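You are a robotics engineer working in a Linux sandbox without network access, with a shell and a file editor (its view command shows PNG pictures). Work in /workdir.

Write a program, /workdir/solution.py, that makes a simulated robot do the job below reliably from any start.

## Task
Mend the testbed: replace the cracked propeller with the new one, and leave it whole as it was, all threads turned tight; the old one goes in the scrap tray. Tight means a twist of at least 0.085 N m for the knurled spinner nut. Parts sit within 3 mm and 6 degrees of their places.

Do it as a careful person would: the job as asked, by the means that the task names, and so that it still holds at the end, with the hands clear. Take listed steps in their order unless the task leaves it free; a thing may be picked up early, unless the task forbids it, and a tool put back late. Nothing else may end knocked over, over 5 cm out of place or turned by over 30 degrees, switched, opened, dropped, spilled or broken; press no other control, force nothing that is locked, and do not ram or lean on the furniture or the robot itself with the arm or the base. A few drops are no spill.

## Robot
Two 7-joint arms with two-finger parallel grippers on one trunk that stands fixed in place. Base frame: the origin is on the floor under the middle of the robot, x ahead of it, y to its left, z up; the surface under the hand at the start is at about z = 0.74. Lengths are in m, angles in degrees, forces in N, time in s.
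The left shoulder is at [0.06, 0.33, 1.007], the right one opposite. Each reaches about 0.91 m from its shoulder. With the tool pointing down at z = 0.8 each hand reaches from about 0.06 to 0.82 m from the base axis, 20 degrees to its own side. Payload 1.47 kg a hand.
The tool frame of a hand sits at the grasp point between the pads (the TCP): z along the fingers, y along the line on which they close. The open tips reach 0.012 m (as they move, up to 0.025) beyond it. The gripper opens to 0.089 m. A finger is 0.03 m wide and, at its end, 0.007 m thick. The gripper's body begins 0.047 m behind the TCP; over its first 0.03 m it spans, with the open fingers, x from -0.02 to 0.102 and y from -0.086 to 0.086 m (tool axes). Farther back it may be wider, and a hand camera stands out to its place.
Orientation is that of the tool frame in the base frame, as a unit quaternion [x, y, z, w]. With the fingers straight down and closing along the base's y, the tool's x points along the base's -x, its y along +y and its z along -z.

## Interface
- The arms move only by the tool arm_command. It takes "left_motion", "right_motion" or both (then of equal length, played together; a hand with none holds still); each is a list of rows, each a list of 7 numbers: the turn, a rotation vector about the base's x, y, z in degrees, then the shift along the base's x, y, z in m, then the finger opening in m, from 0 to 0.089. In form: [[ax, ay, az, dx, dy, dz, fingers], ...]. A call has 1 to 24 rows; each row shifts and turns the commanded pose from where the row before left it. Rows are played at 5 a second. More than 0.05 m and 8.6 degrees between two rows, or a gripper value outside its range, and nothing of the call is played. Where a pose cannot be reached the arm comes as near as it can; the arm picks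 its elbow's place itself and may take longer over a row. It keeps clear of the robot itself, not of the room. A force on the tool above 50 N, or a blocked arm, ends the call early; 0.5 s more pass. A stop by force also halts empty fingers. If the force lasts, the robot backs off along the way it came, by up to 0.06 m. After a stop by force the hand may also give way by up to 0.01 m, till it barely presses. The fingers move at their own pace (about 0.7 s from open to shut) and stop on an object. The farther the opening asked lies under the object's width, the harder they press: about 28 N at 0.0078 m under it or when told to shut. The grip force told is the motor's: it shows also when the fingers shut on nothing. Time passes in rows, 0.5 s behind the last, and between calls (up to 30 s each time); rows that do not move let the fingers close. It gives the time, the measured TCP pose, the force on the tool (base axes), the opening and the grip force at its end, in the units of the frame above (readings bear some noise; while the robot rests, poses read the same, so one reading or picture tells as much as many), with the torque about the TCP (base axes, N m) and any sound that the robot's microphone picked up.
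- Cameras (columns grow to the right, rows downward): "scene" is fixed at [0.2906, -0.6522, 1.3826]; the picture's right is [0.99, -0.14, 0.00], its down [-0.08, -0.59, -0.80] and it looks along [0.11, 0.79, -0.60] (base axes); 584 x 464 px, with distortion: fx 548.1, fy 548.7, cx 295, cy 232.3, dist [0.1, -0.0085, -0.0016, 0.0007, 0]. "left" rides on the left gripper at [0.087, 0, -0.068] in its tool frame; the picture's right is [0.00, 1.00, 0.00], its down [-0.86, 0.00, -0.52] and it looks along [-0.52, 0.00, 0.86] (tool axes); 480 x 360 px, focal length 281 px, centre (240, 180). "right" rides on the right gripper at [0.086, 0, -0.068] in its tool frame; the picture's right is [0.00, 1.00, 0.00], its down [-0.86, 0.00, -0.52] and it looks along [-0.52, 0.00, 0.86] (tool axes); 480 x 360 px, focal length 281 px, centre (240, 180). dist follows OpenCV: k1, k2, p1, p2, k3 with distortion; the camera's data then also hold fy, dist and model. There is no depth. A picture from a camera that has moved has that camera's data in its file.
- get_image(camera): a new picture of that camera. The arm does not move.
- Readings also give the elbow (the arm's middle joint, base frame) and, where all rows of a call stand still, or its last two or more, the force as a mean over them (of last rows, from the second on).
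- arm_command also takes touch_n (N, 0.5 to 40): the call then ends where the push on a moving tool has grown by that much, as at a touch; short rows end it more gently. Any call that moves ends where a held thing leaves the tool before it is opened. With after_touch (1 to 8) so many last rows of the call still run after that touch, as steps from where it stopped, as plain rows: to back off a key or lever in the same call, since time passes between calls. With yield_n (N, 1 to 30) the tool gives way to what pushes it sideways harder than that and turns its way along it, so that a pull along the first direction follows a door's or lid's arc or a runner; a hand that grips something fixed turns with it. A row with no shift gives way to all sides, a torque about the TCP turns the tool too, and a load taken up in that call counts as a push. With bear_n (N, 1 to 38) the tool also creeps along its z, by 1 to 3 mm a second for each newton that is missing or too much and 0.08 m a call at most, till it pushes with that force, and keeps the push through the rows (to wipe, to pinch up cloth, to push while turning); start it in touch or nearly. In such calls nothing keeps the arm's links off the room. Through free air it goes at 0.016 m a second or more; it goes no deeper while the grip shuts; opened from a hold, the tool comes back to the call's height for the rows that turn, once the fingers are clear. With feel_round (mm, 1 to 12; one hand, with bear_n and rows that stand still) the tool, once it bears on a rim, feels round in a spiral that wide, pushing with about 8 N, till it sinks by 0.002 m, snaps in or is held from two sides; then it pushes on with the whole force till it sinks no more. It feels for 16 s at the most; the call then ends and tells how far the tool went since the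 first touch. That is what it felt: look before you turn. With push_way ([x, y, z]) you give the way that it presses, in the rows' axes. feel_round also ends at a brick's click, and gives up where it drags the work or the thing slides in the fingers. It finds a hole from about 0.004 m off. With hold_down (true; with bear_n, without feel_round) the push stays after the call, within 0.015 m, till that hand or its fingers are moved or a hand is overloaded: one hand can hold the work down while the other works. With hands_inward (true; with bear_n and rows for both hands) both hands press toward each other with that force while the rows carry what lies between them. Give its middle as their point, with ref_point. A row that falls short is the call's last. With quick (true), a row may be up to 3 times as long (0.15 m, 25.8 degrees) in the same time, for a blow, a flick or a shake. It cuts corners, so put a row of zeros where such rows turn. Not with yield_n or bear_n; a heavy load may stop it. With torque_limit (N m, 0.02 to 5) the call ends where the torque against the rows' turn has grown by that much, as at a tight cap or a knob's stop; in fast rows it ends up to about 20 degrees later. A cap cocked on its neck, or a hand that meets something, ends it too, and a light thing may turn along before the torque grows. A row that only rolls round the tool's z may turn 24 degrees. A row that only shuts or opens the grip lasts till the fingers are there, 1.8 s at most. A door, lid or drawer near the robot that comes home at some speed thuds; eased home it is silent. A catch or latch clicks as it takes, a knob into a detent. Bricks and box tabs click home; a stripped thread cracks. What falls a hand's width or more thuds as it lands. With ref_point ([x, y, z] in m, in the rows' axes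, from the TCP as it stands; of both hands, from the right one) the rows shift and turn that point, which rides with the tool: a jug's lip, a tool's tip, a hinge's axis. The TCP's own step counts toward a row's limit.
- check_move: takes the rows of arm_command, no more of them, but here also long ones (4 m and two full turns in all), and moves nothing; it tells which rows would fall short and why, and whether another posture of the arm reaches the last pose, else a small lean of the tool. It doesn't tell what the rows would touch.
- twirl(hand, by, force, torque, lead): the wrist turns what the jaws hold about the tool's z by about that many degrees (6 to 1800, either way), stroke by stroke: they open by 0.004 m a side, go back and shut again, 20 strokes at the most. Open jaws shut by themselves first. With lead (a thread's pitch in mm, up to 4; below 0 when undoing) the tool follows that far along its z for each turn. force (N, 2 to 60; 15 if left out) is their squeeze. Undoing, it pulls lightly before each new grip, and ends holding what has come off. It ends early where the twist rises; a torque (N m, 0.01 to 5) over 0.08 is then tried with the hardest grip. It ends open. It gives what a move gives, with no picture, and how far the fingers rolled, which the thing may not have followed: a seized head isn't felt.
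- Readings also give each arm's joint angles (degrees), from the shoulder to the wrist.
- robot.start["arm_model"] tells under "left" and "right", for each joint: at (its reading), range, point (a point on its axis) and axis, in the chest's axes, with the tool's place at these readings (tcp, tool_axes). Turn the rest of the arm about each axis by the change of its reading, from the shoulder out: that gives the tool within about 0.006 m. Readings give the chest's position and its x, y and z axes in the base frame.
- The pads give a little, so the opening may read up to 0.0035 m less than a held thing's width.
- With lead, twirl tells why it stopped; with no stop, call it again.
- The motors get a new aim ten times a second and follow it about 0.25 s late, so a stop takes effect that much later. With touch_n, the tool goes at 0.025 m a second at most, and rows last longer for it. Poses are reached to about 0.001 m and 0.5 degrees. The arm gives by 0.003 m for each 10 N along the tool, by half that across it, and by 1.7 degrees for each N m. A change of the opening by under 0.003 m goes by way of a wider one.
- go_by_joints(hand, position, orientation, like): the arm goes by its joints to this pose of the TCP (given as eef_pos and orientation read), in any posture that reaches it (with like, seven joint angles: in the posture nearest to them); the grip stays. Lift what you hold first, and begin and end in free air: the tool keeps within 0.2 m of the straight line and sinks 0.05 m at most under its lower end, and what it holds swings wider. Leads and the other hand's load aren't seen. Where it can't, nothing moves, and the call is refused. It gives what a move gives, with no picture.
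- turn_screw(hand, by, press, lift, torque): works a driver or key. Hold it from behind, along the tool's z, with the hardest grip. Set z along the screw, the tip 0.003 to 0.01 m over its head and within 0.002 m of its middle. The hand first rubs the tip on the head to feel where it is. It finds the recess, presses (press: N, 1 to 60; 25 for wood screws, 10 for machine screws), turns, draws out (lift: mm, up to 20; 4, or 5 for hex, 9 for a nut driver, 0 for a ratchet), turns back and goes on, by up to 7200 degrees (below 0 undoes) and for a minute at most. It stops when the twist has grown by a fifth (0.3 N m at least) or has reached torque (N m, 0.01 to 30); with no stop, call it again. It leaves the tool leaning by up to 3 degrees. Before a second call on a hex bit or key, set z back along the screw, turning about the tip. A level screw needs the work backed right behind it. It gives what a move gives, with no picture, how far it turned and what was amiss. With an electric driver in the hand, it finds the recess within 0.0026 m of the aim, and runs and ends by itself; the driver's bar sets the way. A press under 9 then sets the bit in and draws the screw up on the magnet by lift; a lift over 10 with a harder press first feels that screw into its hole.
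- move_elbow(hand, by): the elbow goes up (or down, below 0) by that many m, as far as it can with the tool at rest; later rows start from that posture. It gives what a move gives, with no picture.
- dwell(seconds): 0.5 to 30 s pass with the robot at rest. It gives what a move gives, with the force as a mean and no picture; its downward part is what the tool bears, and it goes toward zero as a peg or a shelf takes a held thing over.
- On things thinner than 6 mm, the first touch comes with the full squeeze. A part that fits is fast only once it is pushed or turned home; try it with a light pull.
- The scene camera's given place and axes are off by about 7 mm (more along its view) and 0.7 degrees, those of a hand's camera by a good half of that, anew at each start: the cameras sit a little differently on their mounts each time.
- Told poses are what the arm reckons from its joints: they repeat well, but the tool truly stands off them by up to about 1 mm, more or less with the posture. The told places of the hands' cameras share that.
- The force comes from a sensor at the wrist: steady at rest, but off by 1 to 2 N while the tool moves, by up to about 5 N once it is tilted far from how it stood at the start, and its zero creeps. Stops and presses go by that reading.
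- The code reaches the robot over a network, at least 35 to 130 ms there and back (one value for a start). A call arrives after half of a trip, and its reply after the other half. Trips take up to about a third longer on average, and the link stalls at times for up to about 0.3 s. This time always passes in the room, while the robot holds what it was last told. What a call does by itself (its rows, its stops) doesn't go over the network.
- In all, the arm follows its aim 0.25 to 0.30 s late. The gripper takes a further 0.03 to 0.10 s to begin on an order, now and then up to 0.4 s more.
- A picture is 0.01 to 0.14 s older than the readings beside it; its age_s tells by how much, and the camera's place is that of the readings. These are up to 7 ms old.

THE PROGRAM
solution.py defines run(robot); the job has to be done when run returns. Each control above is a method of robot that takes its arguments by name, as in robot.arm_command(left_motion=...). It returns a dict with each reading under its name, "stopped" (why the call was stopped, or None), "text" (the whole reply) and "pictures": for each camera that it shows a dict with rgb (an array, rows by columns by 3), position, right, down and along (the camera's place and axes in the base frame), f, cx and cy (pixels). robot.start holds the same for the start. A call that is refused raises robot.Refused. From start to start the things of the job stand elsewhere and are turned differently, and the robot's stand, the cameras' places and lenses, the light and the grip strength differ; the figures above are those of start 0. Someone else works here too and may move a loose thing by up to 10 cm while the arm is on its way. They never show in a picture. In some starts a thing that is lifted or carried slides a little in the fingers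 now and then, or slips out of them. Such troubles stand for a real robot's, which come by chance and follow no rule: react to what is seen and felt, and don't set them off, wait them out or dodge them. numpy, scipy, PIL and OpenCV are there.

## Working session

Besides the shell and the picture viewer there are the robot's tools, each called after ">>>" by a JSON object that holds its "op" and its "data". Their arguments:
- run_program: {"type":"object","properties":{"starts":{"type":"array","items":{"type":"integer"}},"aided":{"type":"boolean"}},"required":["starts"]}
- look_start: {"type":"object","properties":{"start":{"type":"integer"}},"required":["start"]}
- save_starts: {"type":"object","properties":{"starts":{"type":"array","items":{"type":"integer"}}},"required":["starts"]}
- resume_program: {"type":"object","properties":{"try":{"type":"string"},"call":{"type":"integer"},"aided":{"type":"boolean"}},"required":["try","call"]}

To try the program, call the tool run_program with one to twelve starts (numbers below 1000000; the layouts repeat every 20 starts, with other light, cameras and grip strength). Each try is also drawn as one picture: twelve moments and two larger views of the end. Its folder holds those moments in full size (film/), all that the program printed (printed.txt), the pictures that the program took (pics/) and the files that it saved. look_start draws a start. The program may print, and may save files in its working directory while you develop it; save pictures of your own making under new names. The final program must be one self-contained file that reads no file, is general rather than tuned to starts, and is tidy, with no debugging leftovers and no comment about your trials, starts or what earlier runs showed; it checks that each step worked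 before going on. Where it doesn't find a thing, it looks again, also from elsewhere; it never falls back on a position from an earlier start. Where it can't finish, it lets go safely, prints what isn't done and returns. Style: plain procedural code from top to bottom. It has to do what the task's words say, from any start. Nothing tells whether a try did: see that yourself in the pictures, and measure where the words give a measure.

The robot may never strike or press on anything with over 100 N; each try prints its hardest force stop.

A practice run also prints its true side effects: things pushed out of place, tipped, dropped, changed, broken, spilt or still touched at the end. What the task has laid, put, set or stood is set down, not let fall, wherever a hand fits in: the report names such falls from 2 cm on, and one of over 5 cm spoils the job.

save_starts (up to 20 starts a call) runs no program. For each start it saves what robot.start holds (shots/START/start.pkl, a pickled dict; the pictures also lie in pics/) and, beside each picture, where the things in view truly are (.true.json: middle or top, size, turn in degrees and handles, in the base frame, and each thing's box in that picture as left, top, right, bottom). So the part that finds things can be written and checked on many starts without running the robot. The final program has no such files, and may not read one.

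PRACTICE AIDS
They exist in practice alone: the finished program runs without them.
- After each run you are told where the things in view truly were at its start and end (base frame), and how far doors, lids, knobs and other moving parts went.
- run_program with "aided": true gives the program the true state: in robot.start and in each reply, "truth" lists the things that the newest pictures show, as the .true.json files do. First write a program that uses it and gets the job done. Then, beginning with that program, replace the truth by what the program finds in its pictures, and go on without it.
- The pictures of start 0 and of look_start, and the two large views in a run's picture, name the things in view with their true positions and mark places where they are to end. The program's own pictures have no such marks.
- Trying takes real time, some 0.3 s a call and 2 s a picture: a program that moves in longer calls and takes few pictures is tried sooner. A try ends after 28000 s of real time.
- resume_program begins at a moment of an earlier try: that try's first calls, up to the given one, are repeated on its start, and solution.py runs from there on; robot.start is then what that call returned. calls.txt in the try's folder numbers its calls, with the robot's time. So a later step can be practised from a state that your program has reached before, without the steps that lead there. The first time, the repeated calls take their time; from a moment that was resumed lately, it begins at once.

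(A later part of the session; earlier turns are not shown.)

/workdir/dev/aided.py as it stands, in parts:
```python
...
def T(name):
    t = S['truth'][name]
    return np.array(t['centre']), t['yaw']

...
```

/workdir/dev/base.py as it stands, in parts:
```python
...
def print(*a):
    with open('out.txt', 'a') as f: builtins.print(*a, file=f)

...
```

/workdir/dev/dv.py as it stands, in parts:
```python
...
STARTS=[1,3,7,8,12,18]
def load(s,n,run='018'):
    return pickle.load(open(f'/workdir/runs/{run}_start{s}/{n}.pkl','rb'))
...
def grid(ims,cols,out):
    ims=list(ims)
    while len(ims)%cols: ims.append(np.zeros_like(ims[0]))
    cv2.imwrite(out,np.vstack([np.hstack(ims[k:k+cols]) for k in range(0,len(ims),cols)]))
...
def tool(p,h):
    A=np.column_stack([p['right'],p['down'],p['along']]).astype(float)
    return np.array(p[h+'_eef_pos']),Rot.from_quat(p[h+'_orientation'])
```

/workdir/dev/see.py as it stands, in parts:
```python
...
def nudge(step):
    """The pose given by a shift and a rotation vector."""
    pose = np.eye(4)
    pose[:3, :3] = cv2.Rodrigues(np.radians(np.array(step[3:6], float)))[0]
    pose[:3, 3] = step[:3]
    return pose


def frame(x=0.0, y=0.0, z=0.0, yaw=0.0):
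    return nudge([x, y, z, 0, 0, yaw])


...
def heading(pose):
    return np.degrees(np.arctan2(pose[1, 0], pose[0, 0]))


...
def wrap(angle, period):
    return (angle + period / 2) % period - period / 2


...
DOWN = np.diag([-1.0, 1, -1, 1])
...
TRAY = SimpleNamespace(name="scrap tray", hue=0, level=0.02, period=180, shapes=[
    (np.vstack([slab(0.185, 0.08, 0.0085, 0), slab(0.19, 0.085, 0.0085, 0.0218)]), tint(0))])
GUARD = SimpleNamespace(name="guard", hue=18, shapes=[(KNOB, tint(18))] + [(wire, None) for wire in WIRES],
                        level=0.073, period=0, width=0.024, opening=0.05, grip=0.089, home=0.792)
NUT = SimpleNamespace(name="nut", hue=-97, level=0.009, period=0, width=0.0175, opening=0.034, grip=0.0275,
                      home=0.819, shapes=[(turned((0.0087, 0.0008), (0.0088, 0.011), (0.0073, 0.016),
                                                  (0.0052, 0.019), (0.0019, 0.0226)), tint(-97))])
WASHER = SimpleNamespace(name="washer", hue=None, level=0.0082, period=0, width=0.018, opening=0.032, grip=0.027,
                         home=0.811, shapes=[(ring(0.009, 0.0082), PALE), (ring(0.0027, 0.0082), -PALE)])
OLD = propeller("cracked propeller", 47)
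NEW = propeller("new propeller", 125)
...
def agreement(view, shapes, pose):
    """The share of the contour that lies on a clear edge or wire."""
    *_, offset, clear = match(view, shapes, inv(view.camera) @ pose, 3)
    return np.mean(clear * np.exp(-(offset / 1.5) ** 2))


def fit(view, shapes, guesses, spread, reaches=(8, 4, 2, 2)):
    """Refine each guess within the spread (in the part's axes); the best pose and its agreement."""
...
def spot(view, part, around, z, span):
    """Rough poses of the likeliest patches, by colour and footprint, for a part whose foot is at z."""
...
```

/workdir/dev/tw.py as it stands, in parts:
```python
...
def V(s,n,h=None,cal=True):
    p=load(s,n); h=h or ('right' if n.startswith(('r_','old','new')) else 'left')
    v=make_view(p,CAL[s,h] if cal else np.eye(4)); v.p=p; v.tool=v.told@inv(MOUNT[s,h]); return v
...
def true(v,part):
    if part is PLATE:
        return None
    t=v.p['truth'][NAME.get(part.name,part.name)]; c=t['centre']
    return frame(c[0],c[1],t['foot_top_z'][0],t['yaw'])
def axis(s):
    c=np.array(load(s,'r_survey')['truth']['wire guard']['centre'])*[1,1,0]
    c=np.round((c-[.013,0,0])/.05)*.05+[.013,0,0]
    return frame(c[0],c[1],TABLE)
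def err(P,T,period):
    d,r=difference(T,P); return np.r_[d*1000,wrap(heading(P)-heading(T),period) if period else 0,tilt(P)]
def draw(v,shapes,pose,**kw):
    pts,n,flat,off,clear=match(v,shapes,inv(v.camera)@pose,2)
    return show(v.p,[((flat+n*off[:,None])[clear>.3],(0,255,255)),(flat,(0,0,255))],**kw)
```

View /tmp/m1.png

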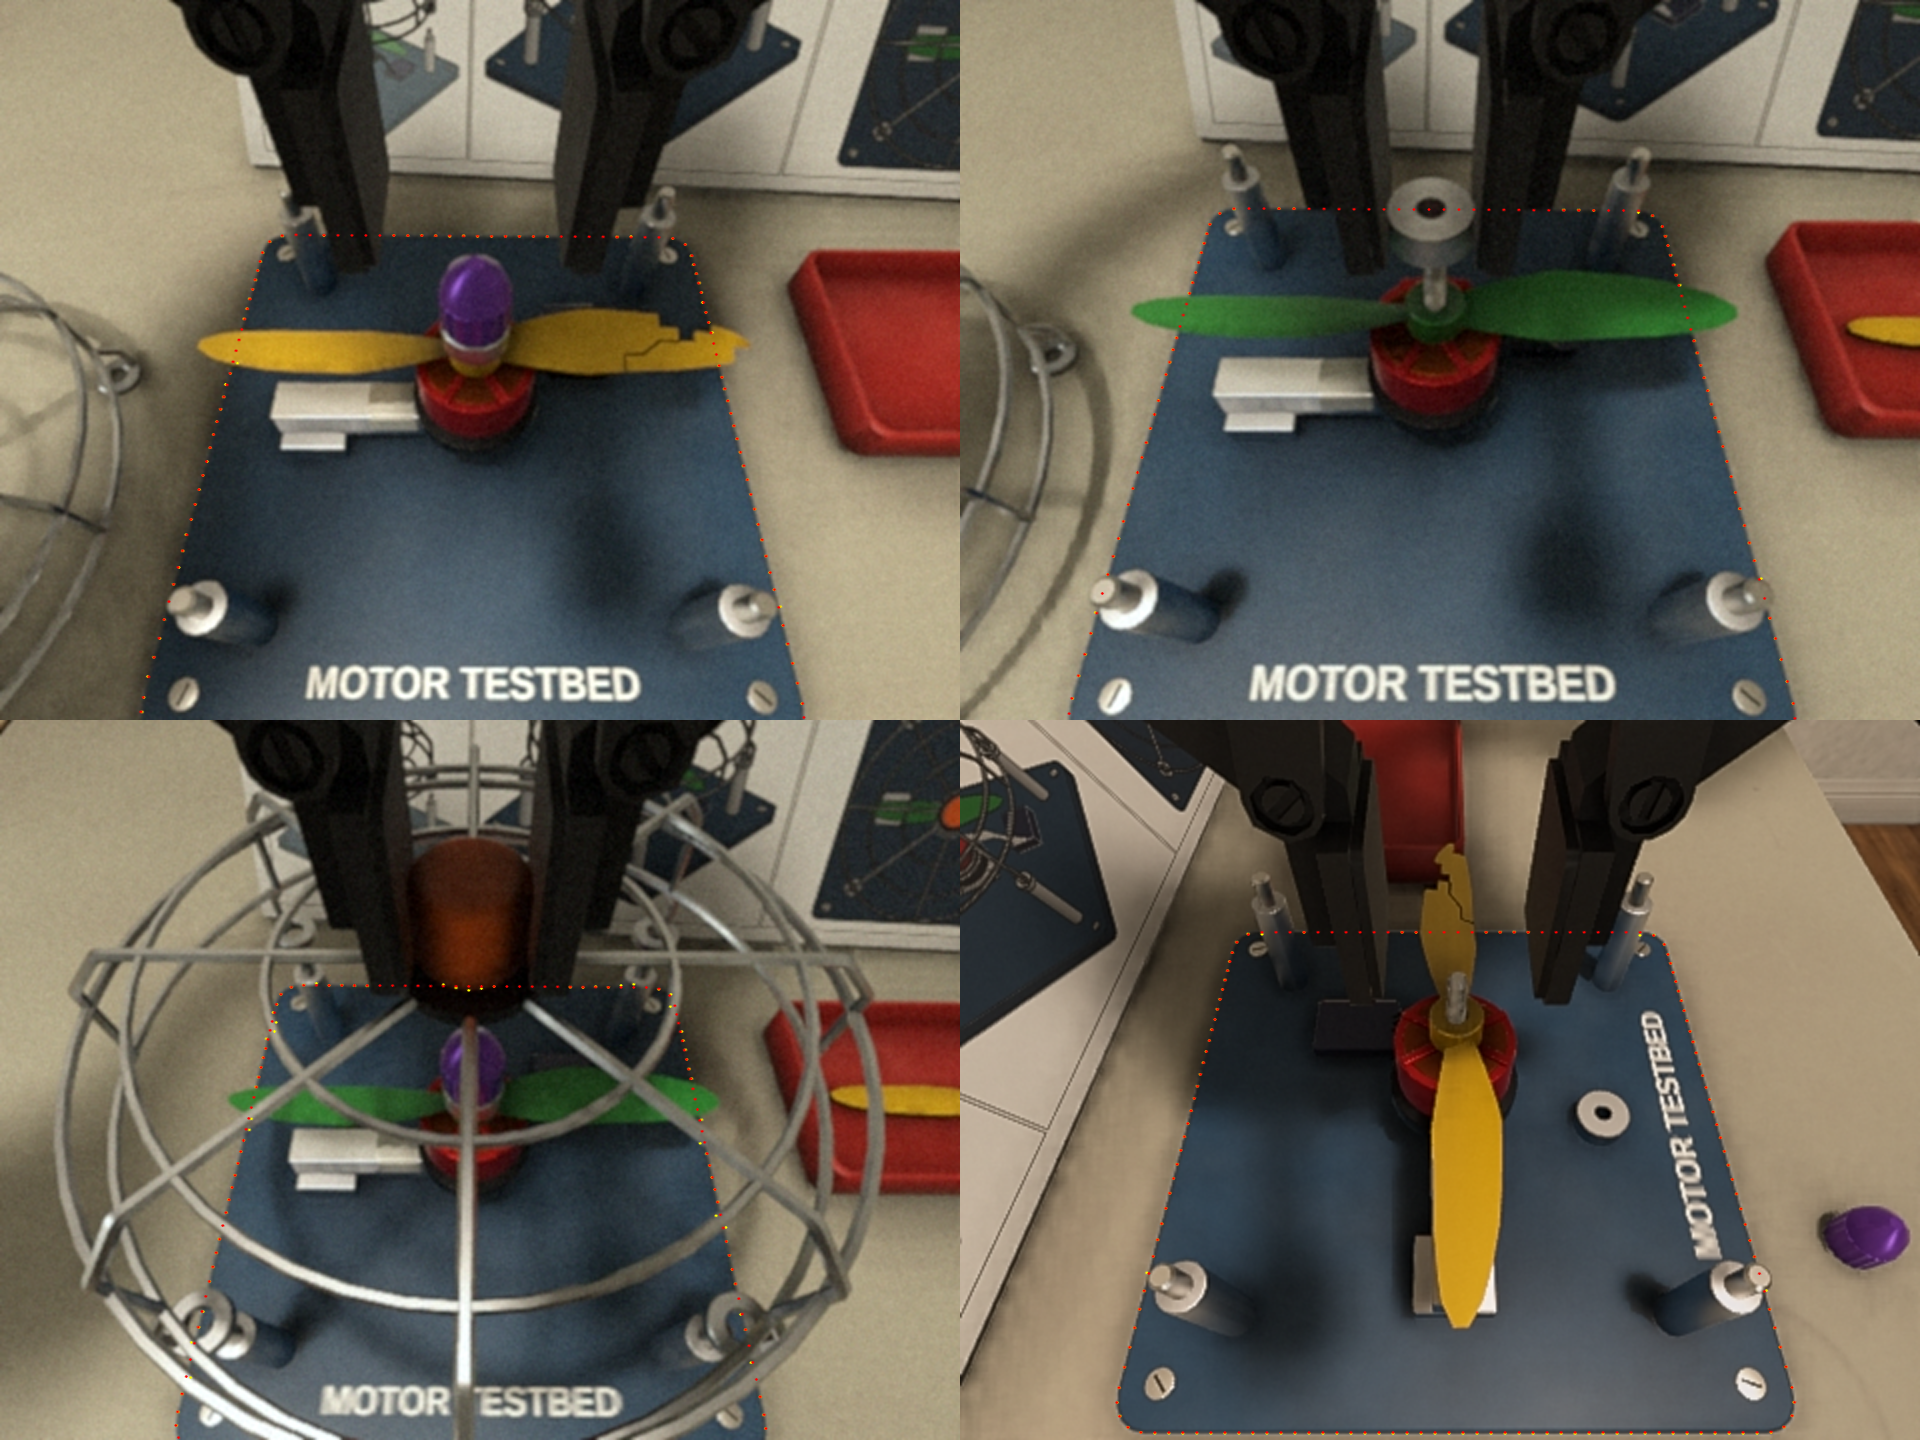

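```bash
cd /workdir/dev && cat > t_find.py <<'E'
from tw import *
def find(v,part,around,z,span):
    g=spot(v,part,around,z,span)
    if not g: return None,0
    if part is GUARD:
        g=[fit(v,part.shapes[:1],g,[.005,.005,0,0,0,0])[0]]
        g=[max((g[0]@frame(yaw=a) for a in np.arange(-45,45,1.)),key=lambda P:agreement(v,part.shapes,P))]
    return fit(v,part.shapes,g,[.003,.003,0,0,0,3 if part.period or part is GUARD else 0],(6,3,2))
cases=[(GUARD,['l_survey','guard_above','guard_near','guard_open','guard_on'],.792),(GUARD,['guard2_above','guard2_near','guard2_open','nut2_above'],.74),
(NUT,['nut_above','nut_near','nut_open','nut_on'],.819),(NUT,['nut2_above','nut2_near','nut2_open','washer2_above','old_above'],.74),
(WASHER,['washer2_above','washer2_near','washer2_open','old_above'],.75),(WASHER,['washer_above','washer_near','washer_open','washer_on'],.811),
(OLD,['old_above','old_near','old_open','nut_near'],.802),(OLD,['old_laid'],.744),(NEW,['r_survey','r_tray','new_above','new_near','new_open'],.752),(NEW,['new_on','washer_on','nut_on','guard_on'],.802),
(TRAY,['r_survey','r_tray','old_over','old_laid'],.74)]
for part,names,z in cases:
    for n in names:
        out=[];t=time.time()
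        for s in STARTS:
            v=V(s,n); T=true(v,part); P,q=find(v,part,T@frame(.03,.02),z,.15)
            if P is None: out.append('        --        '); continue
            e=err(P,T,part.period or (90 if part is GUARD else 0)); out.append('%4.1f %4.1f %4.1f %.2f'%(e[0],e[1],e[3],q))
        print('%6s %13s'%(part.name[:6],n),' |'.join(out),round((time.time()-t)/6,1))
print('absent')
for part,names,z in [(GUARD,['nut_near','r_tray','new_above','washer_near'],.74),(NUT,['r_survey','r_tray','guard2_above','l_fing89'],.74),(WASHER,['nut_above','nut_near','nut2_above','nut2_near','r_survey','guard2_above'],.75),(NEW,['nut_above','l_survey'],.752),(OLD,['l_survey','guard2_above'],.74)]:
    for n in names:
        out=[]
        for s in STARTS:
            v=V(s,n); P,q=find(v,part,v.tool,z,.25); out.append('--' if P is None else '%.2f (%.2f %.2f)'%(q,*(P[:2,3]-axis(s)[:2,3])))
        print(part.name,n,out)
E
python3 t_find.py
```

```text
 guard      l_survey  0.5  0.1  0.1 0.42 |-31.0 51.9  5.2 0.15 |-29.2 52.7 -26.7 0.14 | 0.4  0.6  0.2 0.41 |-29.9 52.2  3.8 0.15 |-28.1 52.8  2.2 0.14 0.4
 guard   guard_above  0.3  0.1 -0.0 0.70 | 0.0 -0.2 -0.0 0.68 | 0.2  0.0 -0.0 0.67 | 0.3  0.4 -0.1 0.65 | 0.2 -0.1  0.0 0.65 |-0.5  0.3 -0.0 0.66 0.4
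 guard    guard_near  0.4  0.5 -0.0 0.66 | 0.1 -0.3 -0.0 0.61 |-0.2  0.2 -0.0 0.60 |-0.2  0.6  0.1 0.58 | 0.1  0.1 -0.0 0.62 |-0.5 -0.4 -0.1 0.58 0.4
 guard    guard_open  0.3  0.2 -0.1 0.54 |-0.0 -0.1 -0.0 0.50 | 0.1  0.0  0.1 0.49 | 0.1  0.0 44.6 0.40 |10.5 -1.2 11.6 0.15 |-1.0 -0.4  0.1 0.48 0.5
 guard      guard_on  0.3  0.0 -0.1 0.69 |-0.4 -0.3 -0.1 0.68 | 0.7  0.1  0.0 0.64 |-0.0  0.5 -0.0 0.67 |-0.0 -0.3 -0.1 0.65 | 0.5 -0.9  0.1 0.63 0.4
 guard  guard2_above  0.4  0.5  0.0 0.65 | 0.7  0.8  0.0 0.66 | 0.7 -0.6  0.2 0.61 |-0.2 -0.4  0.1 0.61 | 0.8  0.2 -0.1 0.61 | 0.1 -1.1  0.2 0.58 0.4
 guard   guard2_near  0.1  0.3 -0.2 0.56 | 0.6  0.5 -0.1 0.59 | 0.5 -0.3 -0.2 0.53 |-0.7  0.2  0.2 0.55 | 0.6  0.4 -0.1 0.54 |-0.2 -1.0 -0.1 0.50 0.5
 guard   guard2_open -0.1  0.3 -0.2 0.46 | 0.9  0.3 -0.1 0.48 | 0.3 -0.3  0.0 0.45 |-0.5 -0.1 -0.2 0.45 | 0.3  0.4 -0.2 0.48 |-0.5 -1.5  0.3 0.44 0.5
 guard    nut2_above -0.2 -1.2 -0.5 0.36 | 1.0  0.2 -0.3 0.35 | 0.7 -0.6 -0.6 0.32 |-1.8 -1.5  0.1 0.31 |-12.7 -6.9 -21.2 0.20 |-10.7 -9.6  0.7 0.14 0.4
   nut     nut_above  0.1  0.1  0.0 0.73 |-0.6 -0.1  0.0 0.81 | 0.2  0.2  0.0 0.68 |-0.5  1.1  0.0 0.68 |-1.0 -0.3  0.0 0.78 |-1.5 -0.3  0.0 0.68 0.0
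   nut      nut_near  0.9  0.7  0.0 0.61 | 0.6 -0.3  0.0 0.66 |-0.1  0.1  0.0 0.58 |-1.1  0.8  0.0 0.65 | 0.1 -0.1  0.0 0.63 |-0.9 -0.2  0.0 0.57 0.0
   nut      nut_open -6.3 -0.5  0.0 0.26 |-6.6 -0.8  0.0 0.26 |-6.7 -0.3  0.0 0.22 |-6.6  2.3  0.0 0.25 |-5.8 -1.8  0.0 0.25 |-7.4 -0.4  0.0 0.24 0.0
   nut        nut_on  0.4  0.7  0.0 0.60 | 0.5 -0.5  0.0 0.67 |-0.2  0.3  0.0 0.63 | 0.2  0.2  0.0 0.69 |-0.1  0.1  0.0 0.70 |-0.1 -0.4  0.0 0.64 0.0
   nut    nut2_above  0.8 -0.1  0.0 0.84 | 0.2  0.2  0.0 0.87 | 0.5  0.3  0.0 0.74 |-0.1  0.1  0.0 0.84 | 0.3  0.2  0.0 0.89 | 0.8 -0.2  0.0 0.79 0.0
   nut     nut2_near  0.7  0.3  0.0 0.81 | 0.3 -0.2  0.0 0.88 | 0.1  0.6  0.0 0.83 | 0.9  0.1  0.0 0.87 | 0.3 -0.1  0.0 0.89 | 0.5 -0.8  0.0 0.72 0.0
   nut     nut2_open -4.3  0.2  0.0 0.09 |-4.0 -0.5  0.0 0.14 |-4.7  0.3  0.0 0.21 | 0.0  0.4  0.0 0.49 |-4.0 -0.4  0.0 0.25 |-3.7 -0.7  0.0 0.12 0.0
   nut washer2_above  1.0  0.2  0.0 0.69 | 0.0  0.3  0.0 0.80 |-0.1  0.2  0.0 0.53 |-0.2  0.1  0.0 0.48 | 0.7  0.4  0.0 0.59 |-0.3 -0.3  0.0 0.48 0.0
   nut     old_above -0.0 -0.0  0.0 0.87 |-0.2 -0.3  0.0 0.90 |-0.2  0.4  0.0 0.93 | 0.2  0.1  0.0 0.94 | 0.5  0.2  0.0 0.89 | 0.4 -0.1  0.0 0.82 0.0
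washer washer2_above  1.0  0.0  0.0 0.94 | 0.1  0.3  0.0 0.98 | 0.5 -0.1  0.0 0.90 |-1.2  0.0  0.0 0.99 | 0.3  0.1  0.0 0.98 |-0.1 -0.1  0.0 0.95 0.1
washer  washer2_near  0.6  0.3  0.0 0.92 |-0.3  0.3  0.0 0.98 | 0.3  0.0  0.0 0.93 |-0.6 -0.1  0.0 0.96 | 0.7  0.2  0.0 0.98 |-0.5 -0.6  0.0 0.90 0.1
washer  washer2_open  0.9  0.4  0.0 0.93 |-0.0 -0.0  0.0 0.85 | 0.9 -0.3  0.0 0.93 |-0.3  0.4  0.0 0.92 | 0.6  0.0  0.0 0.88 | 0.1 -0.7  0.0 0.92 0.1
washer     old_above -0.0 -0.0  0.0 0.98 |-0.1  0.2  0.0 0.98 | 0.0  0.4  0.0 0.99 |-0.5 -0.0  0.0 0.99 | 0.1  0.3  0.0 0.98 |-0.4  0.3  0.0 1.00 0.1
washer  washer_above  0.2 -0.0  0.0 0.79 | 0.0 -0.1  0.0 0.80 | 0.3 -0.1  0.0 0.83 |45.9 56.2  0.0 0.52 |44.7 56.2  0.0 0.39 |-0.5 -0.3  0.0 0.83 0.1
washer   washer_near 138.4 30.1  0.0 0.46 |114.2 105.0  0.0 0.42 | 0.4 -0.0  0.0 0.74 |-0.9  0.3  0.0 0.80 |39.4 -54.1  0.0 0.34 |-0.6 -0.6  0.0 0.81 0.1
washer   washer_open  0.8  0.5  0.0 0.82 |-0.0 -0.6  0.0 0.76 | 0.9 -0.0  0.0 0.81 |-0.1  0.3  0.0 0.79 | 0.5  0.0  0.0 0.79 | 0.1 -0.5  0.0 0.82 0.1
washer     washer_on 40.7 -54.3  0.0 0.40 |-0.7 -0.7  0.0 0.78 | 0.3 -0.1  0.0 0.85 |-0.3 -0.9  0.0 0.75 |40.1 -54.1  0.0 0.40 |-0.7 -0.8  0.0 0.81 0.1
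cracke     old_above -0.5 -0.3 -0.0 0.82 |-0.2 -0.1  0.0 0.86 | 0.1  0.5 -0.0 0.85 | 0.0 -0.2 -0.0 0.83 |-0.2 -0.6 -0.0 0.84 |-0.7 -0.2 -0.1 0.83 0.1
cracke      old_near  0.5 -0.4 -0.1 0.83 |-0.0  0.5 -0.0 0.86 | 0.0  0.2 -0.1 0.84 |-0.3  0.0 -0.0 0.82 |-0.0 -0.5 -0.0 0.83 |-0.4 -0.1 -0.1 0.82 0.1
cracke      old_open -0.2 -0.8 -0.0 0.74 |-0.3  0.4 -0.0 0.81 |-0.1  0.4 -0.1 0.76 |-0.6  0.8  0.0 0.76 |-0.2 -0.1 -0.0 0.77 |-0.6  0.1 -0.2 0.77 0.1
cracke      nut_near  0.3  0.8 -0.1 0.74 |-0.0 -0.3  0.0 0.80 |-0.5 -0.1 -0.1 0.72 |-0.6  0.7  0.0 0.79 |-0.0 -0.3  0.0 0.77 |-1.5  0.1 -0.2 0.73 0.1
cracke      old_laid  1.5 -0.3  0.3 0.79 | 0.5 -0.7 -0.2 0.87 | 0.4  0.1  0.3 0.88 |-0.1  0.3  0.0 0.87 | 0.2 -0.2  0.0 0.87 | 0.2 -1.0 -0.1 0.85 0.1
new pr      r_survey 38.4 -77.5 -3.4 0.28 | 0.8 -0.5 -0.4 0.82 |        --         |-2.5 -1.5 -0.4 0.93 |-0.0 -1.8 -0.2 0.83 | 1.1 -0.8  0.4 0.75 0.1
new pr        r_tray  1.2  0.8 -0.6 0.59 |-0.2 -0.1 -0.3 0.80 | 0.0 -0.1  0.4 0.93 | 0.7  0.4 -0.3 0.92 |        --         | 0.3 -0.5  0.2 0.92 0.1
new pr     new_above  0.4  0.2 -0.5 0.89 |-0.5 -0.4 -0.3 0.93 |-0.2 -0.1  0.3 0.92 |-0.8  0.5 -0.4 0.90 |-0.4 -0.1 -0.2 0.92 |-0.6 -0.1  0.2 0.92 0.1
new pr      new_near  0.9  0.2 -0.5 0.79 |-0.2 -0.3 -0.3 0.88 |-0.1 -0.2  0.3 0.83 |-0.4  0.6 -0.4 0.85 |-0.5 -0.2 -0.2 0.86 |-0.7 -0.0  0.2 0.86 0.1
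new pr      new_open  0.7  0.2 -0.5 0.68 |-0.5 -0.2 -0.3 0.77 | 0.0 -0.2  0.3 0.74 |-0.7  0.2 -0.4 0.80 |-0.4 -0.2 -0.2 0.78 |-0.6  0.1  0.2 0.78 0.1
new pr        new_on  0.4 -0.6  0.1 0.86 |-0.3  0.1 -0.2 0.88 | 0.6 -0.2  0.1 0.87 | 0.2  0.3  0.4 0.86 | 0.1 -0.4  0.1 0.88 | 0.1 -0.1  0.0 0.84 0.1
new pr     washer_on -0.0  0.2  0.1 0.81 |-0.8 -0.2 -0.2 0.86 |-0.3 -0.5 -0.5 0.74 | 0.6 -1.0  0.5 0.81 | 0.1 -0.3  0.1 0.82 | 0.0 -0.8 -0.1 0.75 0.1
new pr        nut_on -0.1 -0.3  0.2 0.75 |-0.2 -0.6 -0.1 0.86 |-0.2 -0.4  0.4 0.56 | 0.3  0.1  0.5 0.87 | 0.1 -0.4  0.1 0.86 |-0.2 -0.5 -0.1 0.77 0.1
new pr      guard_on  0.1 -0.4  0.1 0.60 |-0.5 -0.2 -0.2 0.77 |-0.3 -0.6  0.3 0.44 |-0.1  0.0  0.3 0.80 |-0.1 -0.4  0.1 0.77 | 0.4 -0.5 -0.1 0.71 0.1
scrap       r_survey  0.7  0.0 -0.7 0.64 | 1.0 -0.3 -0.1 0.88 |-0.7  0.5 -0.2 0.96 |-2.3 -1.3  0.1 0.87 |-0.2 -1.1  0.0 0.83 | 2.3  0.5  0.2 0.87 0.1
scrap         r_tray  0.6  0.3 -0.3 0.95 |-0.2 -0.2 -0.0 0.80 |-0.2 -0.0 -0.2 0.81 | 0.7 -0.0  0.0 0.80 | 0.2  0.8  0.0 0.81 |-0.2 -0.2  0.0 0.83 0.1
scrap       old_over -2.0  0.8 -0.4 0.58 |-0.4  7.1 -0.1 0.59 |-0.5 -4.3 -0.2 0.59 | 0.5 -0.6 -0.1 0.63 |-0.1 -0.4 -0.0 0.63 |-0.4 -0.3  0.0 0.66 0.1
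scrap       old_laid  0.3  0.5 -0.5 0.66 |-0.0 -0.0 -0.0 0.70 | 0.1  0.0 -0.2 0.67 | 0.0  0.7 -0.1 0.72 |-0.3  0.5 -0.1 0.73 |-0.2 -0.1 -0.0 0.76 0.1
absent
guard nut_near ['0.12 (-0.01 0.00)', '0.12 (-0.01 0.00)', '0.11 (-0.01 0.00)', '0.12 (-0.01 0.00)', '0.11 (-0.01 0.00)', '0.13 (-0.01 0.00)']
guard r_tray ['0.08 (-0.11 -0.13)', '0.10 (-0.05 -0.36)', '0.11 (-0.06 -0.36)', '0.13 (-0.06 -0.37)', '0.08 (-0.05 -0.36)', '0.10 (-0.05 -0.36)']
guard new_above ['0.08 (-0.12 -0.31)', '0.09 (-0.09 -0.32)', '0.07 (-0.15 -0.18)', '0.10 (-0.06 -0.19)', '0.10 (-0.21 -0.15)', '0.07 (-0.18 -0.18)']
guard washer_near ['0.12 (-0.01 0.00)', '0.12 (-0.01 0.00)', '0.11 (-0.01 0.00)', '0.12 (-0.01 0.00)', '0.11 (-0.01 0.00)', '0.13 (-0.01 0.00)']
nut r_survey ['--', '--', '0.36 (0.03 0.05)', '--', '--', '--']
nut r_tray ['--', '--', '--', '--', '--', '--']
nut guard2_above ['--', '--', '--', '--', '--', '--']
nut l_fing89 ['--', '--', '--', '--', '--', '--']
washer nut_above ['0.56 (0.10 -0.08)', '0.52 (0.10 -0.08)', '0.52 (0.10 -0.08)', '0.59 (0.25 -0.18)', '0.42 (0.09 -0.08)', '0.42 (0.09 0.08)']
washer nut_near ['0.47 (0.02 0.13)', '0.56 (0.21 0.21)', '0.46 (0.25 -0.22)', '0.46 (0.02 0.13)', '0.41 (0.02 0.13)', '0.62 (0.25 0.03)']
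washer nut2_above ['0.48 (0.08 -0.17)', '0.42 (-0.02 0.21)', '0.47 (-0.03 -0.09)', '0.48 (0.11 0.24)', '0.52 (-0.12 0.14)', '0.36 (-0.11 0.13)']
washer nut2_near ['0.27 (-0.03 0.15)', '0.31 (-0.12 0.13)', '0.21 (-0.05 0.14)', '0.28 (-0.12 0.13)', '0.19 (-0.12 0.21)', '0.00 (-0.39 -0.22)']
washer r_survey ['0.46 (-0.06 -0.44)', '0.53 (-0.09 -0.21)', '0.59 (0.20 0.00)', '0.58 (0.08 -0.04)', '0.71 (0.10 -0.04)', '0.61 (-0.11 -0.24)']
washer guard2_above ['0.61 (0.02 0.14)', '0.53 (0.02 0.27)', '0.62 (0.02 0.27)', '0.52 (0.02 0.14)', '0.51 (0.02 0.27)', '0.61 (0.02 0.27)']
new propeller nut_above ['--', '--', '--', '--', '--', '--']
new propeller l_survey ['--', '--', '--', '--', '--', '--']
cracked propeller l_survey ['0.36 (0.03 -0.04)', '0.41 (0.03 -0.03)', '0.35 (0.03 -0.03)', '0.36 (0.02 -0.03)', '0.43 (0.03 -0.03)', '0.32 (0.02 0.04)']
cracked propeller guard2_above ['0.18 (0.06 0.39)', '0.17 (0.07 0.47)', '0.15 (0.07 0.47)', '0.12 (0.05 0.40)', '0.15 (0.07 0.47)', '0.07 (0.10 0.44)']
```

```bash
cd /workdir/dev && cat > t_hand.py <<'E'
from tw import *
rng=np.random.default_rng(0)
def held(v,part,guess):
    pivot=frame(z=part.grip-.012)
    slides=[[0]*6]+[np.eye(6)[i]*k for i,size in ((0,.005),(2,.005),(4,5),(5,5)) for k in (-size,size) if i<4 or part.period or part is GUARD]
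    R=np.eye(4); R[:3,:3]=(inv(guess)@v.tool@DOWN)[:3,:3]
    g=[guess@R@pivot@nudge(s)@inv(pivot)@inv(R) for s in slides]
    big=part.period or part is GUARD
    return fit(v,part.shapes,g,[.003,.001,.003,.5,3,3] if big else [.002,.0005,.002,0,0,0],(8,5,3,2))
ims=[]
for part,names in [(GUARD,['guard_open','guard_held','guard_up','guard_over']),(NUT,['nut_open','nut2_open','nut_held','nut_up','nut2_held','nut_over']),(WASHER,['washer_held','washer_up','washer_over']),(OLD,['old_up','old_over']),(NEW,['new_held','new_up','new_over'])]:
    for n in names:
      for mode in (0,1):
        out=[];t=time.time()
        for s in STARTS:
            v=V(s,n); T=true(v,part)
            if part.period: 
                T=T@frame(yaw=0)
            else: T=frame(*T[:3,3],heading(v.tool@DOWN)+(wrap(heading(T)-heading(v.tool@DOWN),90) if part is GUARD else 0))
            sl=np.zeros(6)
            if mode:
                i=rng.choice([0,2,4,5] if part.period or part is GUARD else [0,2]); sl[i]=rng.choice([-1,1])*(.006 if i<3 else 7)
            pv=frame(z=part.grip-.012)
            P,q=held(v,part,T@pv@nudge(sl)@inv(pv))
            d=(inv(T)@P)[:3,3]*1000; e=err(P,T,part.period or (90 if part is GUARD else 0))
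            out.append('%4.1f %4.1f %4.1f y%4.1f t%3.1f %.2f'%(*d,e[3],e[4],q))
            if s==7 and mode==0 and n in('guard_over','nut_over','washer_over','new_over'): ims.append(draw(v,part.shapes,P,gain=1.4))
        print('%12s %d'%(n,mode),'|'.join(out),round((time.time()-t)/6,1))
grid(ims,2,'/tmp/m1.png')
E
python3 t_hand.py
```

```text
  guard_open 0  0.2  0.1 -0.1 y-0.1 t0.2 0.55|-0.1 -0.2 -0.1 y-0.0 t0.2 0.51|-0.1 -0.1  0.2 y 0.0 t0.2 0.50|-0.5 -0.3 -0.5 y-0.1 t0.5 0.51|-0.1 -0.2  0.0 y-0.0 t0.2 0.52|-1.0 -0.4 -0.5 y 0.1 t0.2 0.50 0.4
  guard_open 1  0.2  0.1 -0.1 y-0.1 t0.2 0.55| 0.1 -0.2 -0.1 y-0.1 t0.1 0.50|-0.1 -0.1  0.2 y 0.1 t0.2 0.50|-0.5 -0.3 -0.5 y-0.1 t0.5 0.51|-0.1 -0.2  0.0 y-0.0 t0.2 0.52|-1.0 -0.4 -0.5 y 0.0 t0.2 0.50 0.4
  guard_held 0  0.2  0.1 -0.1 y-0.1 t0.2 0.56|-0.1 -0.5  0.0 y-0.1 t0.1 0.52| 0.1  0.1  0.3 y 0.0 t0.2 0.50|-0.2 -0.6 -0.3 y-0.1 t0.5 0.53|-0.6  0.5  0.1 y-0.1 t0.2 0.52|-0.9 -1.1 -0.3 y 0.0 t0.1 0.49 0.4
  guard_held 1  0.2  0.1 -0.2 y-0.1 t0.2 0.56|-0.1 -0.5  0.0 y-0.1 t0.1 0.52|-0.0  0.0  0.2 y-0.0 t0.2 0.50|-0.2 -0.6 -0.2 y-0.1 t0.5 0.53|-0.4  0.4 -0.0 y-0.1 t0.1 0.52|-0.8 -1.1 -0.3 y 0.0 t0.1 0.49 0.5
    guard_up 0 -0.2  0.2 -0.0 y-0.1 t0.3 0.56|-0.1  0.1  0.3 y-0.0 t0.1 0.50|-0.2 -0.7  0.3 y 0.1 t0.1 0.49| 0.2 -0.3 -0.6 y 0.0 t0.3 0.49| 0.1  0.3  0.2 y 0.0 t0.3 0.53|-0.9 -0.7 -0.6 y 0.0 t0.2 0.49 0.4
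    guard_up 1 -0.2  0.2 -0.0 y-0.1 t0.3 0.56|-0.0  0.1  0.3 y-0.0 t0.1 0.50|-0.3 -0.8  0.3 y 0.1 t0.1 0.48| 0.2 -0.3 -0.6 y-0.0 t0.3 0.49| 0.2  0.2  0.1 y-0.1 t0.4 0.53|-0.8 -0.7 -0.5 y 0.0 t0.1 0.48 0.4
  guard_over 0  0.6 -0.5 -0.2 y-0.1 t0.3 0.59|-0.6 -0.7  0.3 y-0.0 t0.2 0.52| 0.4 -0.3  0.3 y 0.0 t0.2 0.51| 0.2 -0.1  1.0 y-0.1 t0.0 0.52| 0.2 -0.6  0.1 y-0.1 t0.2 0.53|-0.3 -0.4  0.7 y 0.0 t0.1 0.51 0.5
  guard_over 1  0.6 -0.5 -0.2 y-0.1 t0.3 0.59|-0.5 -0.8  0.4 y-0.0 t0.2 0.52| 0.3 -0.3  0.3 y 0.1 t0.3 0.51| 0.2 -0.1  1.0 y-0.1 t0.1 0.52| 0.6 -0.6  0.1 y-0.1 t0.3 0.53|-0.3 -0.4  0.7 y 0.0 t0.1 0.51 0.4
    nut_open 0  0.9  0.3  0.1 y 0.0 t0.0 0.39|-0.3  0.2  0.4 y 0.0 t0.0 0.39| 2.6 -0.1 -2.2 y 0.0 t0.0 0.33| 1.3  0.5 -2.0 y 0.0 t0.0 0.33| 3.1 -0.3 -2.0 y 0.0 t0.0 0.36|-0.9 -0.1  0.1 y 0.0 t0.0 0.35 0.1
    nut_open 1  1.9  0.1 -0.9 y 0.0 t0.0 0.39| 1.4 -0.1 -1.2 y 0.0 t0.0 0.39| 2.7 -0.1 -2.3 y 0.0 t0.0 0.33| 1.8  0.5 -2.4 y 0.0 t0.0 0.33| 3.2 -0.3 -2.1 y 0.0 t0.0 0.36|-0.3 -0.2 -0.4 y 0.0 t0.0 0.35 0.1
   nut2_open 0  0.9  0.1 -0.1 y 0.0 t0.0 0.41|-0.6 -0.4  0.8 y 0.0 t0.0 0.57|-0.3  0.5  0.5 y 0.0 t0.0 0.75|-0.1  0.3  0.1 y 0.0 t0.0 0.49|-0.1 -0.1  0.5 y 0.0 t0.0 0.72|-1.0 -0.9  1.4 y 0.0 t0.0 0.37 0.1
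   nut2_open 1  0.9  0.1  0.0 y 0.0 t0.0 0.41|-0.2 -0.4  0.3 y 0.0 t0.0 0.56|-0.2  0.5  0.4 y 0.0 t0.0 0.75|-0.1  0.3  0.2 y 0.0 t0.0 0.49| 0.0 -0.1  0.4 y 0.0 t0.0 0.72|-1.4 -0.9  1.7 y 0.0 t0.0 0.37 0.1
    nut_held 0  2.5  0.2 -1.9 y 0.0 t0.0 0.28| 0.4 -0.1 -0.5 y 0.0 t0.0 0.32| 2.0 -0.2 -1.3 y 0.0 t0.0 0.25| 2.5  0.3 -2.6 y 0.0 t0.0 0.26| 2.4 -0.2 -1.5 y 0.0 t0.0 0.30| 1.2 -0.7 -2.1 y 0.0 t0.0 0.30 0.1
    nut_held 1  1.8  0.2 -1.2 y 0.0 t0.0 0.27| 0.2 -0.1 -0.4 y 0.0 t0.0 0.32| 2.7 -0.2 -1.9 y 0.0 t0.0 0.25| 2.3  0.4 -11.7 y 0.0 t0.0 0.28| 1.0 -0.0 -0.4 y 0.0 t0.0 0.30| 0.8 -0.5 -1.6 y 0.0 t0.0 0.29 0.1
      nut_up 0  0.9  0.0  0.5 y 0.0 t0.0 0.24|-0.7  0.9  1.3 y 0.0 t0.0 0.20| 1.6 -0.1 -0.3 y 0.0 t0.0 0.23| 0.1 -0.2 -0.4 y 0.0 t0.0 0.26| 1.3  0.0 -0.6 y 0.0 t0.0 0.26| 0.9 -0.6 -0.3 y 0.0 t0.0 0.22 0.1
      nut_up 1  0.8  0.0  0.6 y 0.0 t0.0 0.24| 1.7  0.1 -1.2 y 0.0 t0.0 0.19| 1.7 -0.1 -0.4 y 0.0 t0.0 0.23| 0.3 -0.2 -0.5 y 0.0 t0.0 0.26| 1.1 -0.0 -0.4 y 0.0 t0.0 0.26| 1.4 -0.5 -0.7 y 0.0 t0.0 0.21 0.1
   nut2_held 0  0.8  0.2 -0.7 y 0.0 t0.0 0.18| 0.6 -0.2 -0.5 y 0.0 t0.0 0.26| 0.2  0.3 -0.0 y 0.0 t0.0 0.32| 0.0  0.1  0.0 y 0.0 t0.0 0.24| 1.1 -0.5 -0.4 y 0.0 t0.0 0.32|-0.7 -0.9  1.2 y 0.0 t0.0 0.22 0.1
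   nut2_held 1  0.6  0.2 -0.6 y 0.0 t0.0 0.18| 0.6 -0.2 -0.6 y 0.0 t0.0 0.26| 0.2  0.3 -0.1 y 0.0 t0.0 0.31|-0.0  0.1  0.1 y 0.0 t0.0 0.24| 1.0 -0.5 -0.3 y 0.0 t0.0 0.31|-0.4 -0.9  1.0 y 0.0 t0.0 0.22 0.0
    nut_over 0  2.8 -0.2 -2.7 y 0.0 t0.0 0.23| 2.7 -0.5 -1.8 y 0.0 t0.0 0.26| 2.9 -0.3 -2.4 y 0.0 t0.0 0.20| 0.0 -0.2  0.4 y 0.0 t0.0 0.28| 3.0 -0.3 -3.0 y 0.0 t0.0 0.27| 1.6 -0.3 -1.7 y 0.0 t0.0 0.24 0.1
    nut_over 1  3.7 -0.3 -3.6 y 0.0 t0.0 0.23| 3.4 -0.5 -2.3 y 0.0 t0.0 0.27| 3.4 -0.3 -2.9 y 0.0 t0.0 0.20|-0.1 -0.2  0.5 y 0.0 t0.0 0.28|-5.9 -0.3 -6.7 y 0.0 t0.0 0.28| 1.8 -0.3 -1.8 y 0.0 t0.0 0.24 0.0
 washer_held 0  2.9  0.7 -2.1 y 0.0 t0.0 0.83| 2.7 -1.1 -2.6 y 0.0 t0.0 0.76| 2.0  0.3 -1.2 y 0.0 t0.0 0.81| 1.5 -0.0 -1.3 y 0.0 t0.0 0.78| 2.9  0.5 -2.0 y 0.0 t0.0 0.75| 1.7 -0.9 -1.5 y 0.0 t0.0 0.79 0.1
 washer_held 1  3.3  0.7 -2.6 y 0.0 t0.0 0.83| 2.8 -1.1 -2.6 y 0.0 t0.0 0.76| 2.4  0.3 -1.5 y 0.0 t0.0 0.81| 1.4 -0.0 -1.2 y 0.0 t0.0 0.78| 3.0  0.5 -2.1 y 0.0 t0.0 0.75| 1.7 -0.9 -1.4 y 0.0 t0.0 0.79 0.1
   washer_up 0  3.7  0.4 -2.6 y 0.0 t0.0 0.89| 2.0 -0.9 -1.4 y 0.0 t0.0 0.66| 2.9 -0.1 -1.8 y 0.0 t0.0 0.87| 3.6 -0.2 -3.7 y 0.0 t0.0 0.89| 2.5  0.3 -1.7 y 0.0 t0.0 0.60| 2.1 -1.3 -2.5 y 0.0 t0.0 0.95 0.1
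   washer_up 1  3.3  0.4 -2.2 y 0.0 t0.0 0.89| 1.8 -0.9 -1.2 y 0.0 t0.0 0.65| 2.6 -0.1 -1.5 y 0.0 t0.0 0.87| 3.6 -0.3 -3.7 y 0.0 t0.0 0.89| 1.8  0.3 -0.9 y 0.0 t0.0 0.60| 1.8 -1.3 -2.3 y 0.0 t0.0 0.95 0.1
 washer_over 0  3.1  0.1 -2.5 y 0.0 t0.0 0.92| 3.7 -0.5 -3.2 y 0.0 t0.0 0.65| 2.9 -0.4 -1.8 y 0.0 t0.0 0.87| 2.4  0.2 -3.1 y 0.0 t0.0 0.90| 3.3  0.3 -3.2 y 0.0 t0.0 0.62| 1.6 -0.8 -1.7 y 0.0 t0.0 0.95 0.1
 washer_over 1  2.6  0.1 -1.9 y 0.0 t0.0 0.91| 4.0 -0.5 -3.5 y 0.0 t0.0 0.65| 2.6 -0.4 -1.4 y 0.0 t0.0 0.87| 2.3  0.2 -3.0 y 0.0 t0.0 0.90| 1.3  0.2 -0.9 y 0.0 t0.0 0.60| 1.4 -0.8 -1.5 y 0.0 t0.0 0.95 0.1
      old_up 0  0.5  0.9  0.3 y 0.0 t0.5 0.66|-0.1 -0.3 -0.4 y 0.0 t0.5 0.75| 0.0 -0.1  0.8 y-0.2 t1.0 0.57|-0.9 -0.2 -0.4 y-0.0 t0.9 0.70| 0.1 -0.2 -0.5 y 0.0 t0.8 0.71| 0.7 -0.1 -0.2 y-0.1 t0.4 0.73 0.2
      old_up 1  0.5  0.9  0.4 y 0.0 t0.5 0.66|-0.2 -0.3 -0.4 y 0.0 t0.5 0.75|-0.2  0.1  0.6 y 0.1 t0.7 0.58|-0.8 -0.2 -0.4 y-0.0 t1.0 0.70| 0.1 -0.2 -0.5 y 0.0 t0.8 0.71| 0.8 -0.1 -0.2 y-0.1 t0.4 0.73 0.2
    old_over 0  0.2  0.3  0.8 y 0.1 t0.3 0.73|-0.1  0.3  0.2 y-0.2 t0.9 0.79|-0.4  0.4  0.6 y 0.2 t0.4 0.73|-0.9  0.5  0.7 y 0.1 t0.3 0.73|-0.5 -0.5 -0.2 y 0.0 t0.5 0.76| 0.7 -0.9 -0.4 y-0.1 t0.5 0.71 0.2
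    old_over 1  0.3  0.3  0.6 y 0.1 t0.4 0.73|-0.1  0.3  0.2 y-0.2 t0.8 0.79|-0.5  0.4  0.6 y 0.2 t0.4 0.73|-0.9  0.5  0.7 y 0.1 t0.3 0.73|-0.5 -0.5 -0.2 y 0.0 t0.4 0.76| 0.7 -0.9 -0.4 y-0.1 t0.4 0.71 0.2
    new_held 0  0.1  0.4 -0.1 y-0.5 t0.2 0.61| 0.1  0.2 -0.3 y-0.3 t0.2 0.74| 0.4  0.5 -0.1 y 0.3 t0.2 0.69|-0.5  0.2  0.2 y 0.3 t0.2 0.70| 0.1 -0.3 -0.5 y-0.2 t0.3 0.71|-0.1 -0.4 -0.4 y 0.2 t0.2 0.72 0.1
    new_held 1  0.1  0.4 -0.1 y-0.5 t0.5 0.61| 0.1  0.2 -0.2 y-0.3 t0.1 0.74| 0.4  0.5 -0.1 y 0.3 t0.5 0.69|-0.5  0.2  0.2 y 0.3 t0.2 0.70| 0.1 -0.3 -0.5 y-0.2 t0.3 0.71|-0.1 -0.4 -0.4 y 0.2 t0.2 0.72 0.2
      new_up 0  1.0  0.3 -0.6 y 0.4 t0.4 0.69| 0.0  0.2 -0.7 y-0.3 t0.4 0.76| 0.5  0.6 -0.8 y 0.4 t0.4 0.71| 0.1  0.2 -0.2 y 0.3 t0.5 0.70| 0.3 -0.2 -0.5 y-0.2 t0.4 0.73| 0.0 -0.7 -1.0 y 0.2 t0.8 0.74 0.2
      new_up 1  1.0  0.3 -0.6 y 0.4 t0.5 0.69| 0.0  0.2 -0.7 y-0.3 t0.4 0.76| 0.4  0.6 -0.8 y 0.4 t0.4 0.71| 0.1  0.2 -0.1 y 0.3 t0.5 0.70| 0.2 -0.2 -0.5 y-0.2 t0.4 0.73| 0.0 -0.7 -1.1 y 0.3 t0.8 0.74 0.2
    new_over 0  0.3  0.5  0.2 y 0.1 t0.4 0.73|-0.4 -0.6  0.1 y-0.2 t0.6 0.74|-0.3 -0.1  0.8 y 0.2 t0.3 0.71|-0.1 -0.4  0.4 y 0.4 t0.4 0.72| 0.2 -0.1 -0.5 y 0.1 t0.2 0.74| 0.1  0.0  0.3 y 0.2 t0.3 0.68 0.2
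    new_over 1  0.3  0.5  0.2 y 0.1 t0.4 0.73|-0.4 -0.6  0.1 y-0.2 t0.6 0.74|-0.3 -0.1  0.8 y 0.2 t0.6 0.71|-0.1 -0.4  0.5 y 0.4 t0.5 0.73| 0.2 -0.1 -0.5 y 0.1 t0.5 0.74| 0.1  0.0  0.3 y 0.2 t0.3 0.68 0.2
```

```bash
cd /workdir && grep -h -E "^tw|feel|nut touch" runs/018_start{3,18}/out.txt | cut -c1-420; python3 - <<'E'
import pickle
L=pickle.load(open('/workdir/runs/018_start3/log.pkl','rb'))
for n,kw,r,tag in L:
    if n=='twirl' or 'feel_round' in kw: print(n,{k:v for k,v in r.items() if k not in('text','truth') and not k.startswith(('right','left','chest'))}, r['left_orientation'], r['left_joint angles'])
E
```

```text
tw t 92.2 [0.4133, 0.1993, 0.8487] F [0.2, -0.1, -0.1] T [0.03, 0.03, 0.0] w 0.0281 0.0 ['fingers rolled: -900.0', 'strokes: 6']
tw t 163.1 [0.413, 0.1997, 0.8503] F [0.0, -0.1, -0.1] T [0.03, 0.01, 0.0] w 0.0261 0.0 ['fingers rolled: -900.0', 'strokes: 6']
tw t 205.9 [0.4126, 0.1993, 0.855] F [0.0, 0.0, -0.1] T [0.02, 0.0, -0.01] w 0.0168 27.1 ['fingers rolled: -550.0', 'strokes: 4', 'stopped: it has come off its thread and is still held']
  feel t 278.3 [0.4124, 0.2009, 0.8278] F [0.0, -0.6, 0.4] T [0.1, -0.01, 0.0] w 0.0145 24.4 ['the right tool went since the first touch: [-0.0003, -0.0006, -0.0232]', 'stopped in row 2 (right hand): it sank and bears again, or is held from two sides; the commanded pose is now the measured one']
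  feel t 298.9 [0.4121, 0.1992, 0.8379] F [0.1, -0.1, 0.4] T [0.02, 0.02, 0.0] w 0.0182 24.9 ['the left tool went since the first touch: [-0.0005, 0.0004, -0.0143]', 'stopped in row 2 (left hand): it sank and bears again, or is held from two sides; the commanded pose is now the measured one']
nut touch t 311.4 [0.4129, 0.1995, 0.8517] F [-0.2, -0.3, 0.2] T [0.02, 0.03, 0.0] w 0.0168 22.2 ['stopped in row 6 (left hand): touch']
  feel t 317.6 [0.4128, 0.1995, 0.8515] F [0.8, 0.0, 0.5] T [0.01, -0.03, 0.01] w 0.0168 22.5 ['the left tool went since the first touch: [-0.0001, 0.0, -0.0002]', 'stopped in row 2 (left hand): it sank and bears again, or is held from two sides; the commanded pose is now the measured one']
tw t 376.6 [0.4126, 0.1994, 0.8496] F [0.1, 0.0, 0.1] T [0.0, 0.02, 0.0] w 0.0261 0.1 ['fingers rolled: 940.0', 'strokes: 6']
tw t 436.9 [0.4129, 0.1992, 0.8475] F [0.0, 0.0, 0.1] T [0.01, 0.02, 0.0] w 0.0261 0.0 ['fingers rolled: 900.0', 'strokes: 6']
tw t 470.6 [0.4125, 0.1991, 0.8464] F [-0.2, 0.0, 0.2] T [0.01, 0.0, -0.01] w 0.0261 0.1 ['fingers rolled: 323.0', 'strokes: 4', 'stopped: the twist at the wrist rose to the torque asked for']
tw t 95.5 [0.5616, 0.1001, 0.8479] F [0.1, 0.1, 0.0] T [-0.01, 0.01, 0.0] w 0.0281 0.0 ['fingers rolled: -890.0', 'strokes: 6']
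tw t 166.7 [0.5621, 0.0994, 0.8488] F [0.0, 0.0, 0.0] T [0.01, -0.02, 0.0] w 0.0259 0.1 ['fingers rolled: -900.0', 'strokes: 6']
tw t 209.9 [0.5616, 0.1001, 0.8546] F [0.0, 0.0, -0.2] T [0.01, -0.01, -0.01] w 0.0167 27.6 ['fingers rolled: -550.0', 'strokes: 4', 'stopped: it has come off its thread and is still held']
nut touch t 315.9 [0.5628, 0.0992, 0.8511] F [0.5, 0.2, 0.1] T [0.01, 0.06, 0.0] w 0.0167 23.1 ['stopped in row 6 (left hand): touch']
  feel t 320.5 [0.5624, 0.0993, 0.8509] F [1.2, -0.8, -0.1] T [0.03, 0.01, 0.0] w 0.0167 22.7 ['the left tool went since the first touch: [-0.0003, 0.0002, -0.0002]', 'stopped in row 2 (left hand): it sank and bears again, or is held from two sides; the commanded pose is now the measured one']
tw t 389.0 [0.562, 0.0997, 0.8508] F [0.3, 0.1, -0.1] T [-0.01, 0.04, 0.0] w 0.0259 0.1 ['fingers rolled: 1120.0', 'strokes: 7']
tw t 465.3 [0.5615, 0.0996, 0.8511] F [0.3, 0.1, -0.1] T [0.0, 0.03, 0.0] w 0.0259 0.0 ['fingers rolled: 1043.0', 'strokes: 8', 'stopped: the twist at the wrist rose to the torque asked for']
twirl {'stopped': None, 'clock': 92.2, 'fingers rolled': -900.0, 'strokes': 6} [0.421, 0.907, 0.0, 0.003] [18.2, -6.9, 2.1, 146.2, 0.6, 40.4, 150.0]
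twirl {'stopped': None, 'clock': 163.1, 'fingers rolled': -900.0, 'strokes': 6} [0.425, 0.905, 0.0, 0.003] [3.8, -7.4, 16.6, 146.1, 3.4, 40.7, 147.4]
twirl {'stopped': 'it has come off its thread and is still held', 'clock': 205.9, 'fingers rolled': -550.0, 'strokes': 4} [0.344, 0.939, 0.0, 0.004] [0.4, -8.4, 20.1, 146.0, 4.4, 41.6, 156.8]
arm_command {'stopped': 'stopped in row 2 (right hand): it sank and bears again, or is held from two sides; the commanded pose is now the measured one', 'clock': 278.3, 'the right tool went since the first touch': [-0.0003, -0.0006, -0.0232], 'stopped in row 2 (right hand)': 'it sank and bears again, or is held from two sides; the commanded pose is now the measured one'} [-0.001, 1.0, 0.001, 0.001] [57.7, -62.0, -39.0, 135.0, -34.3, 98.8, -149.0]
arm_command {'stopped': 'stopped in row 2 (left hand): it sank and bears again, or is held from two sides; the commanded pose is now the measured one', 'clock': 298.9, 'the left tool went since the first touch': [-0.0005, 0.0004, -0.0143], 'stopped in row 2 (left hand)': 'it sank and bears again, or is held from two sides; the commanded pose is now the measured one'} [0.0, 1.0, 0.0, 0.001] [95.1, -19.9, -75.7, 145.5, -28.8, 43.3, -137.9]
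arm_command {'stopped': 'stopped in row 2 (left hand): it sank and bears again, or is held from two sides; the commanded pose is now the measured one', 'clock': 317.6, 'the left tool went since the first touch': [-0.0001, 0.0, -0.0002], 'stopped in row 2 (left hand)': 'it sank and bears again, or is held from two sides; the commanded pose is now the measured one'} [-0.002, 1.0, 0.001, 0.004] [91.1, -21.3, -70.9, 144.8, -29.0, 45.9, -137.4]
twirl {'stopped': None, 'clock': 376.6, 'fingers rolled': 940.0, 'strokes': 6} [0.344, 0.939, 0.004, 0.006] [93.4, -23.7, -73.3, 144.9, -32.6, 46.4, -175.2]
twirl {'stopped': None, 'clock': 436.9, 'fingers rolled': 900.0, 'strokes': 6} [0.345, 0.938, 0.004, 0.007] [93.8, -23.2, -73.8, 145.1, -32.5, 45.8, -175.4]
twirl {'stopped': 'the twist at the wrist rose to the torque asked for', 'clock': 470.6, 'fingers rolled': 323.0, 'strokes': 4} [-0.371, 0.929, 0.0, 0.007] [63.6, -9.3, -43.4, 146.5, -10.9, 40.1, -107.6]
```

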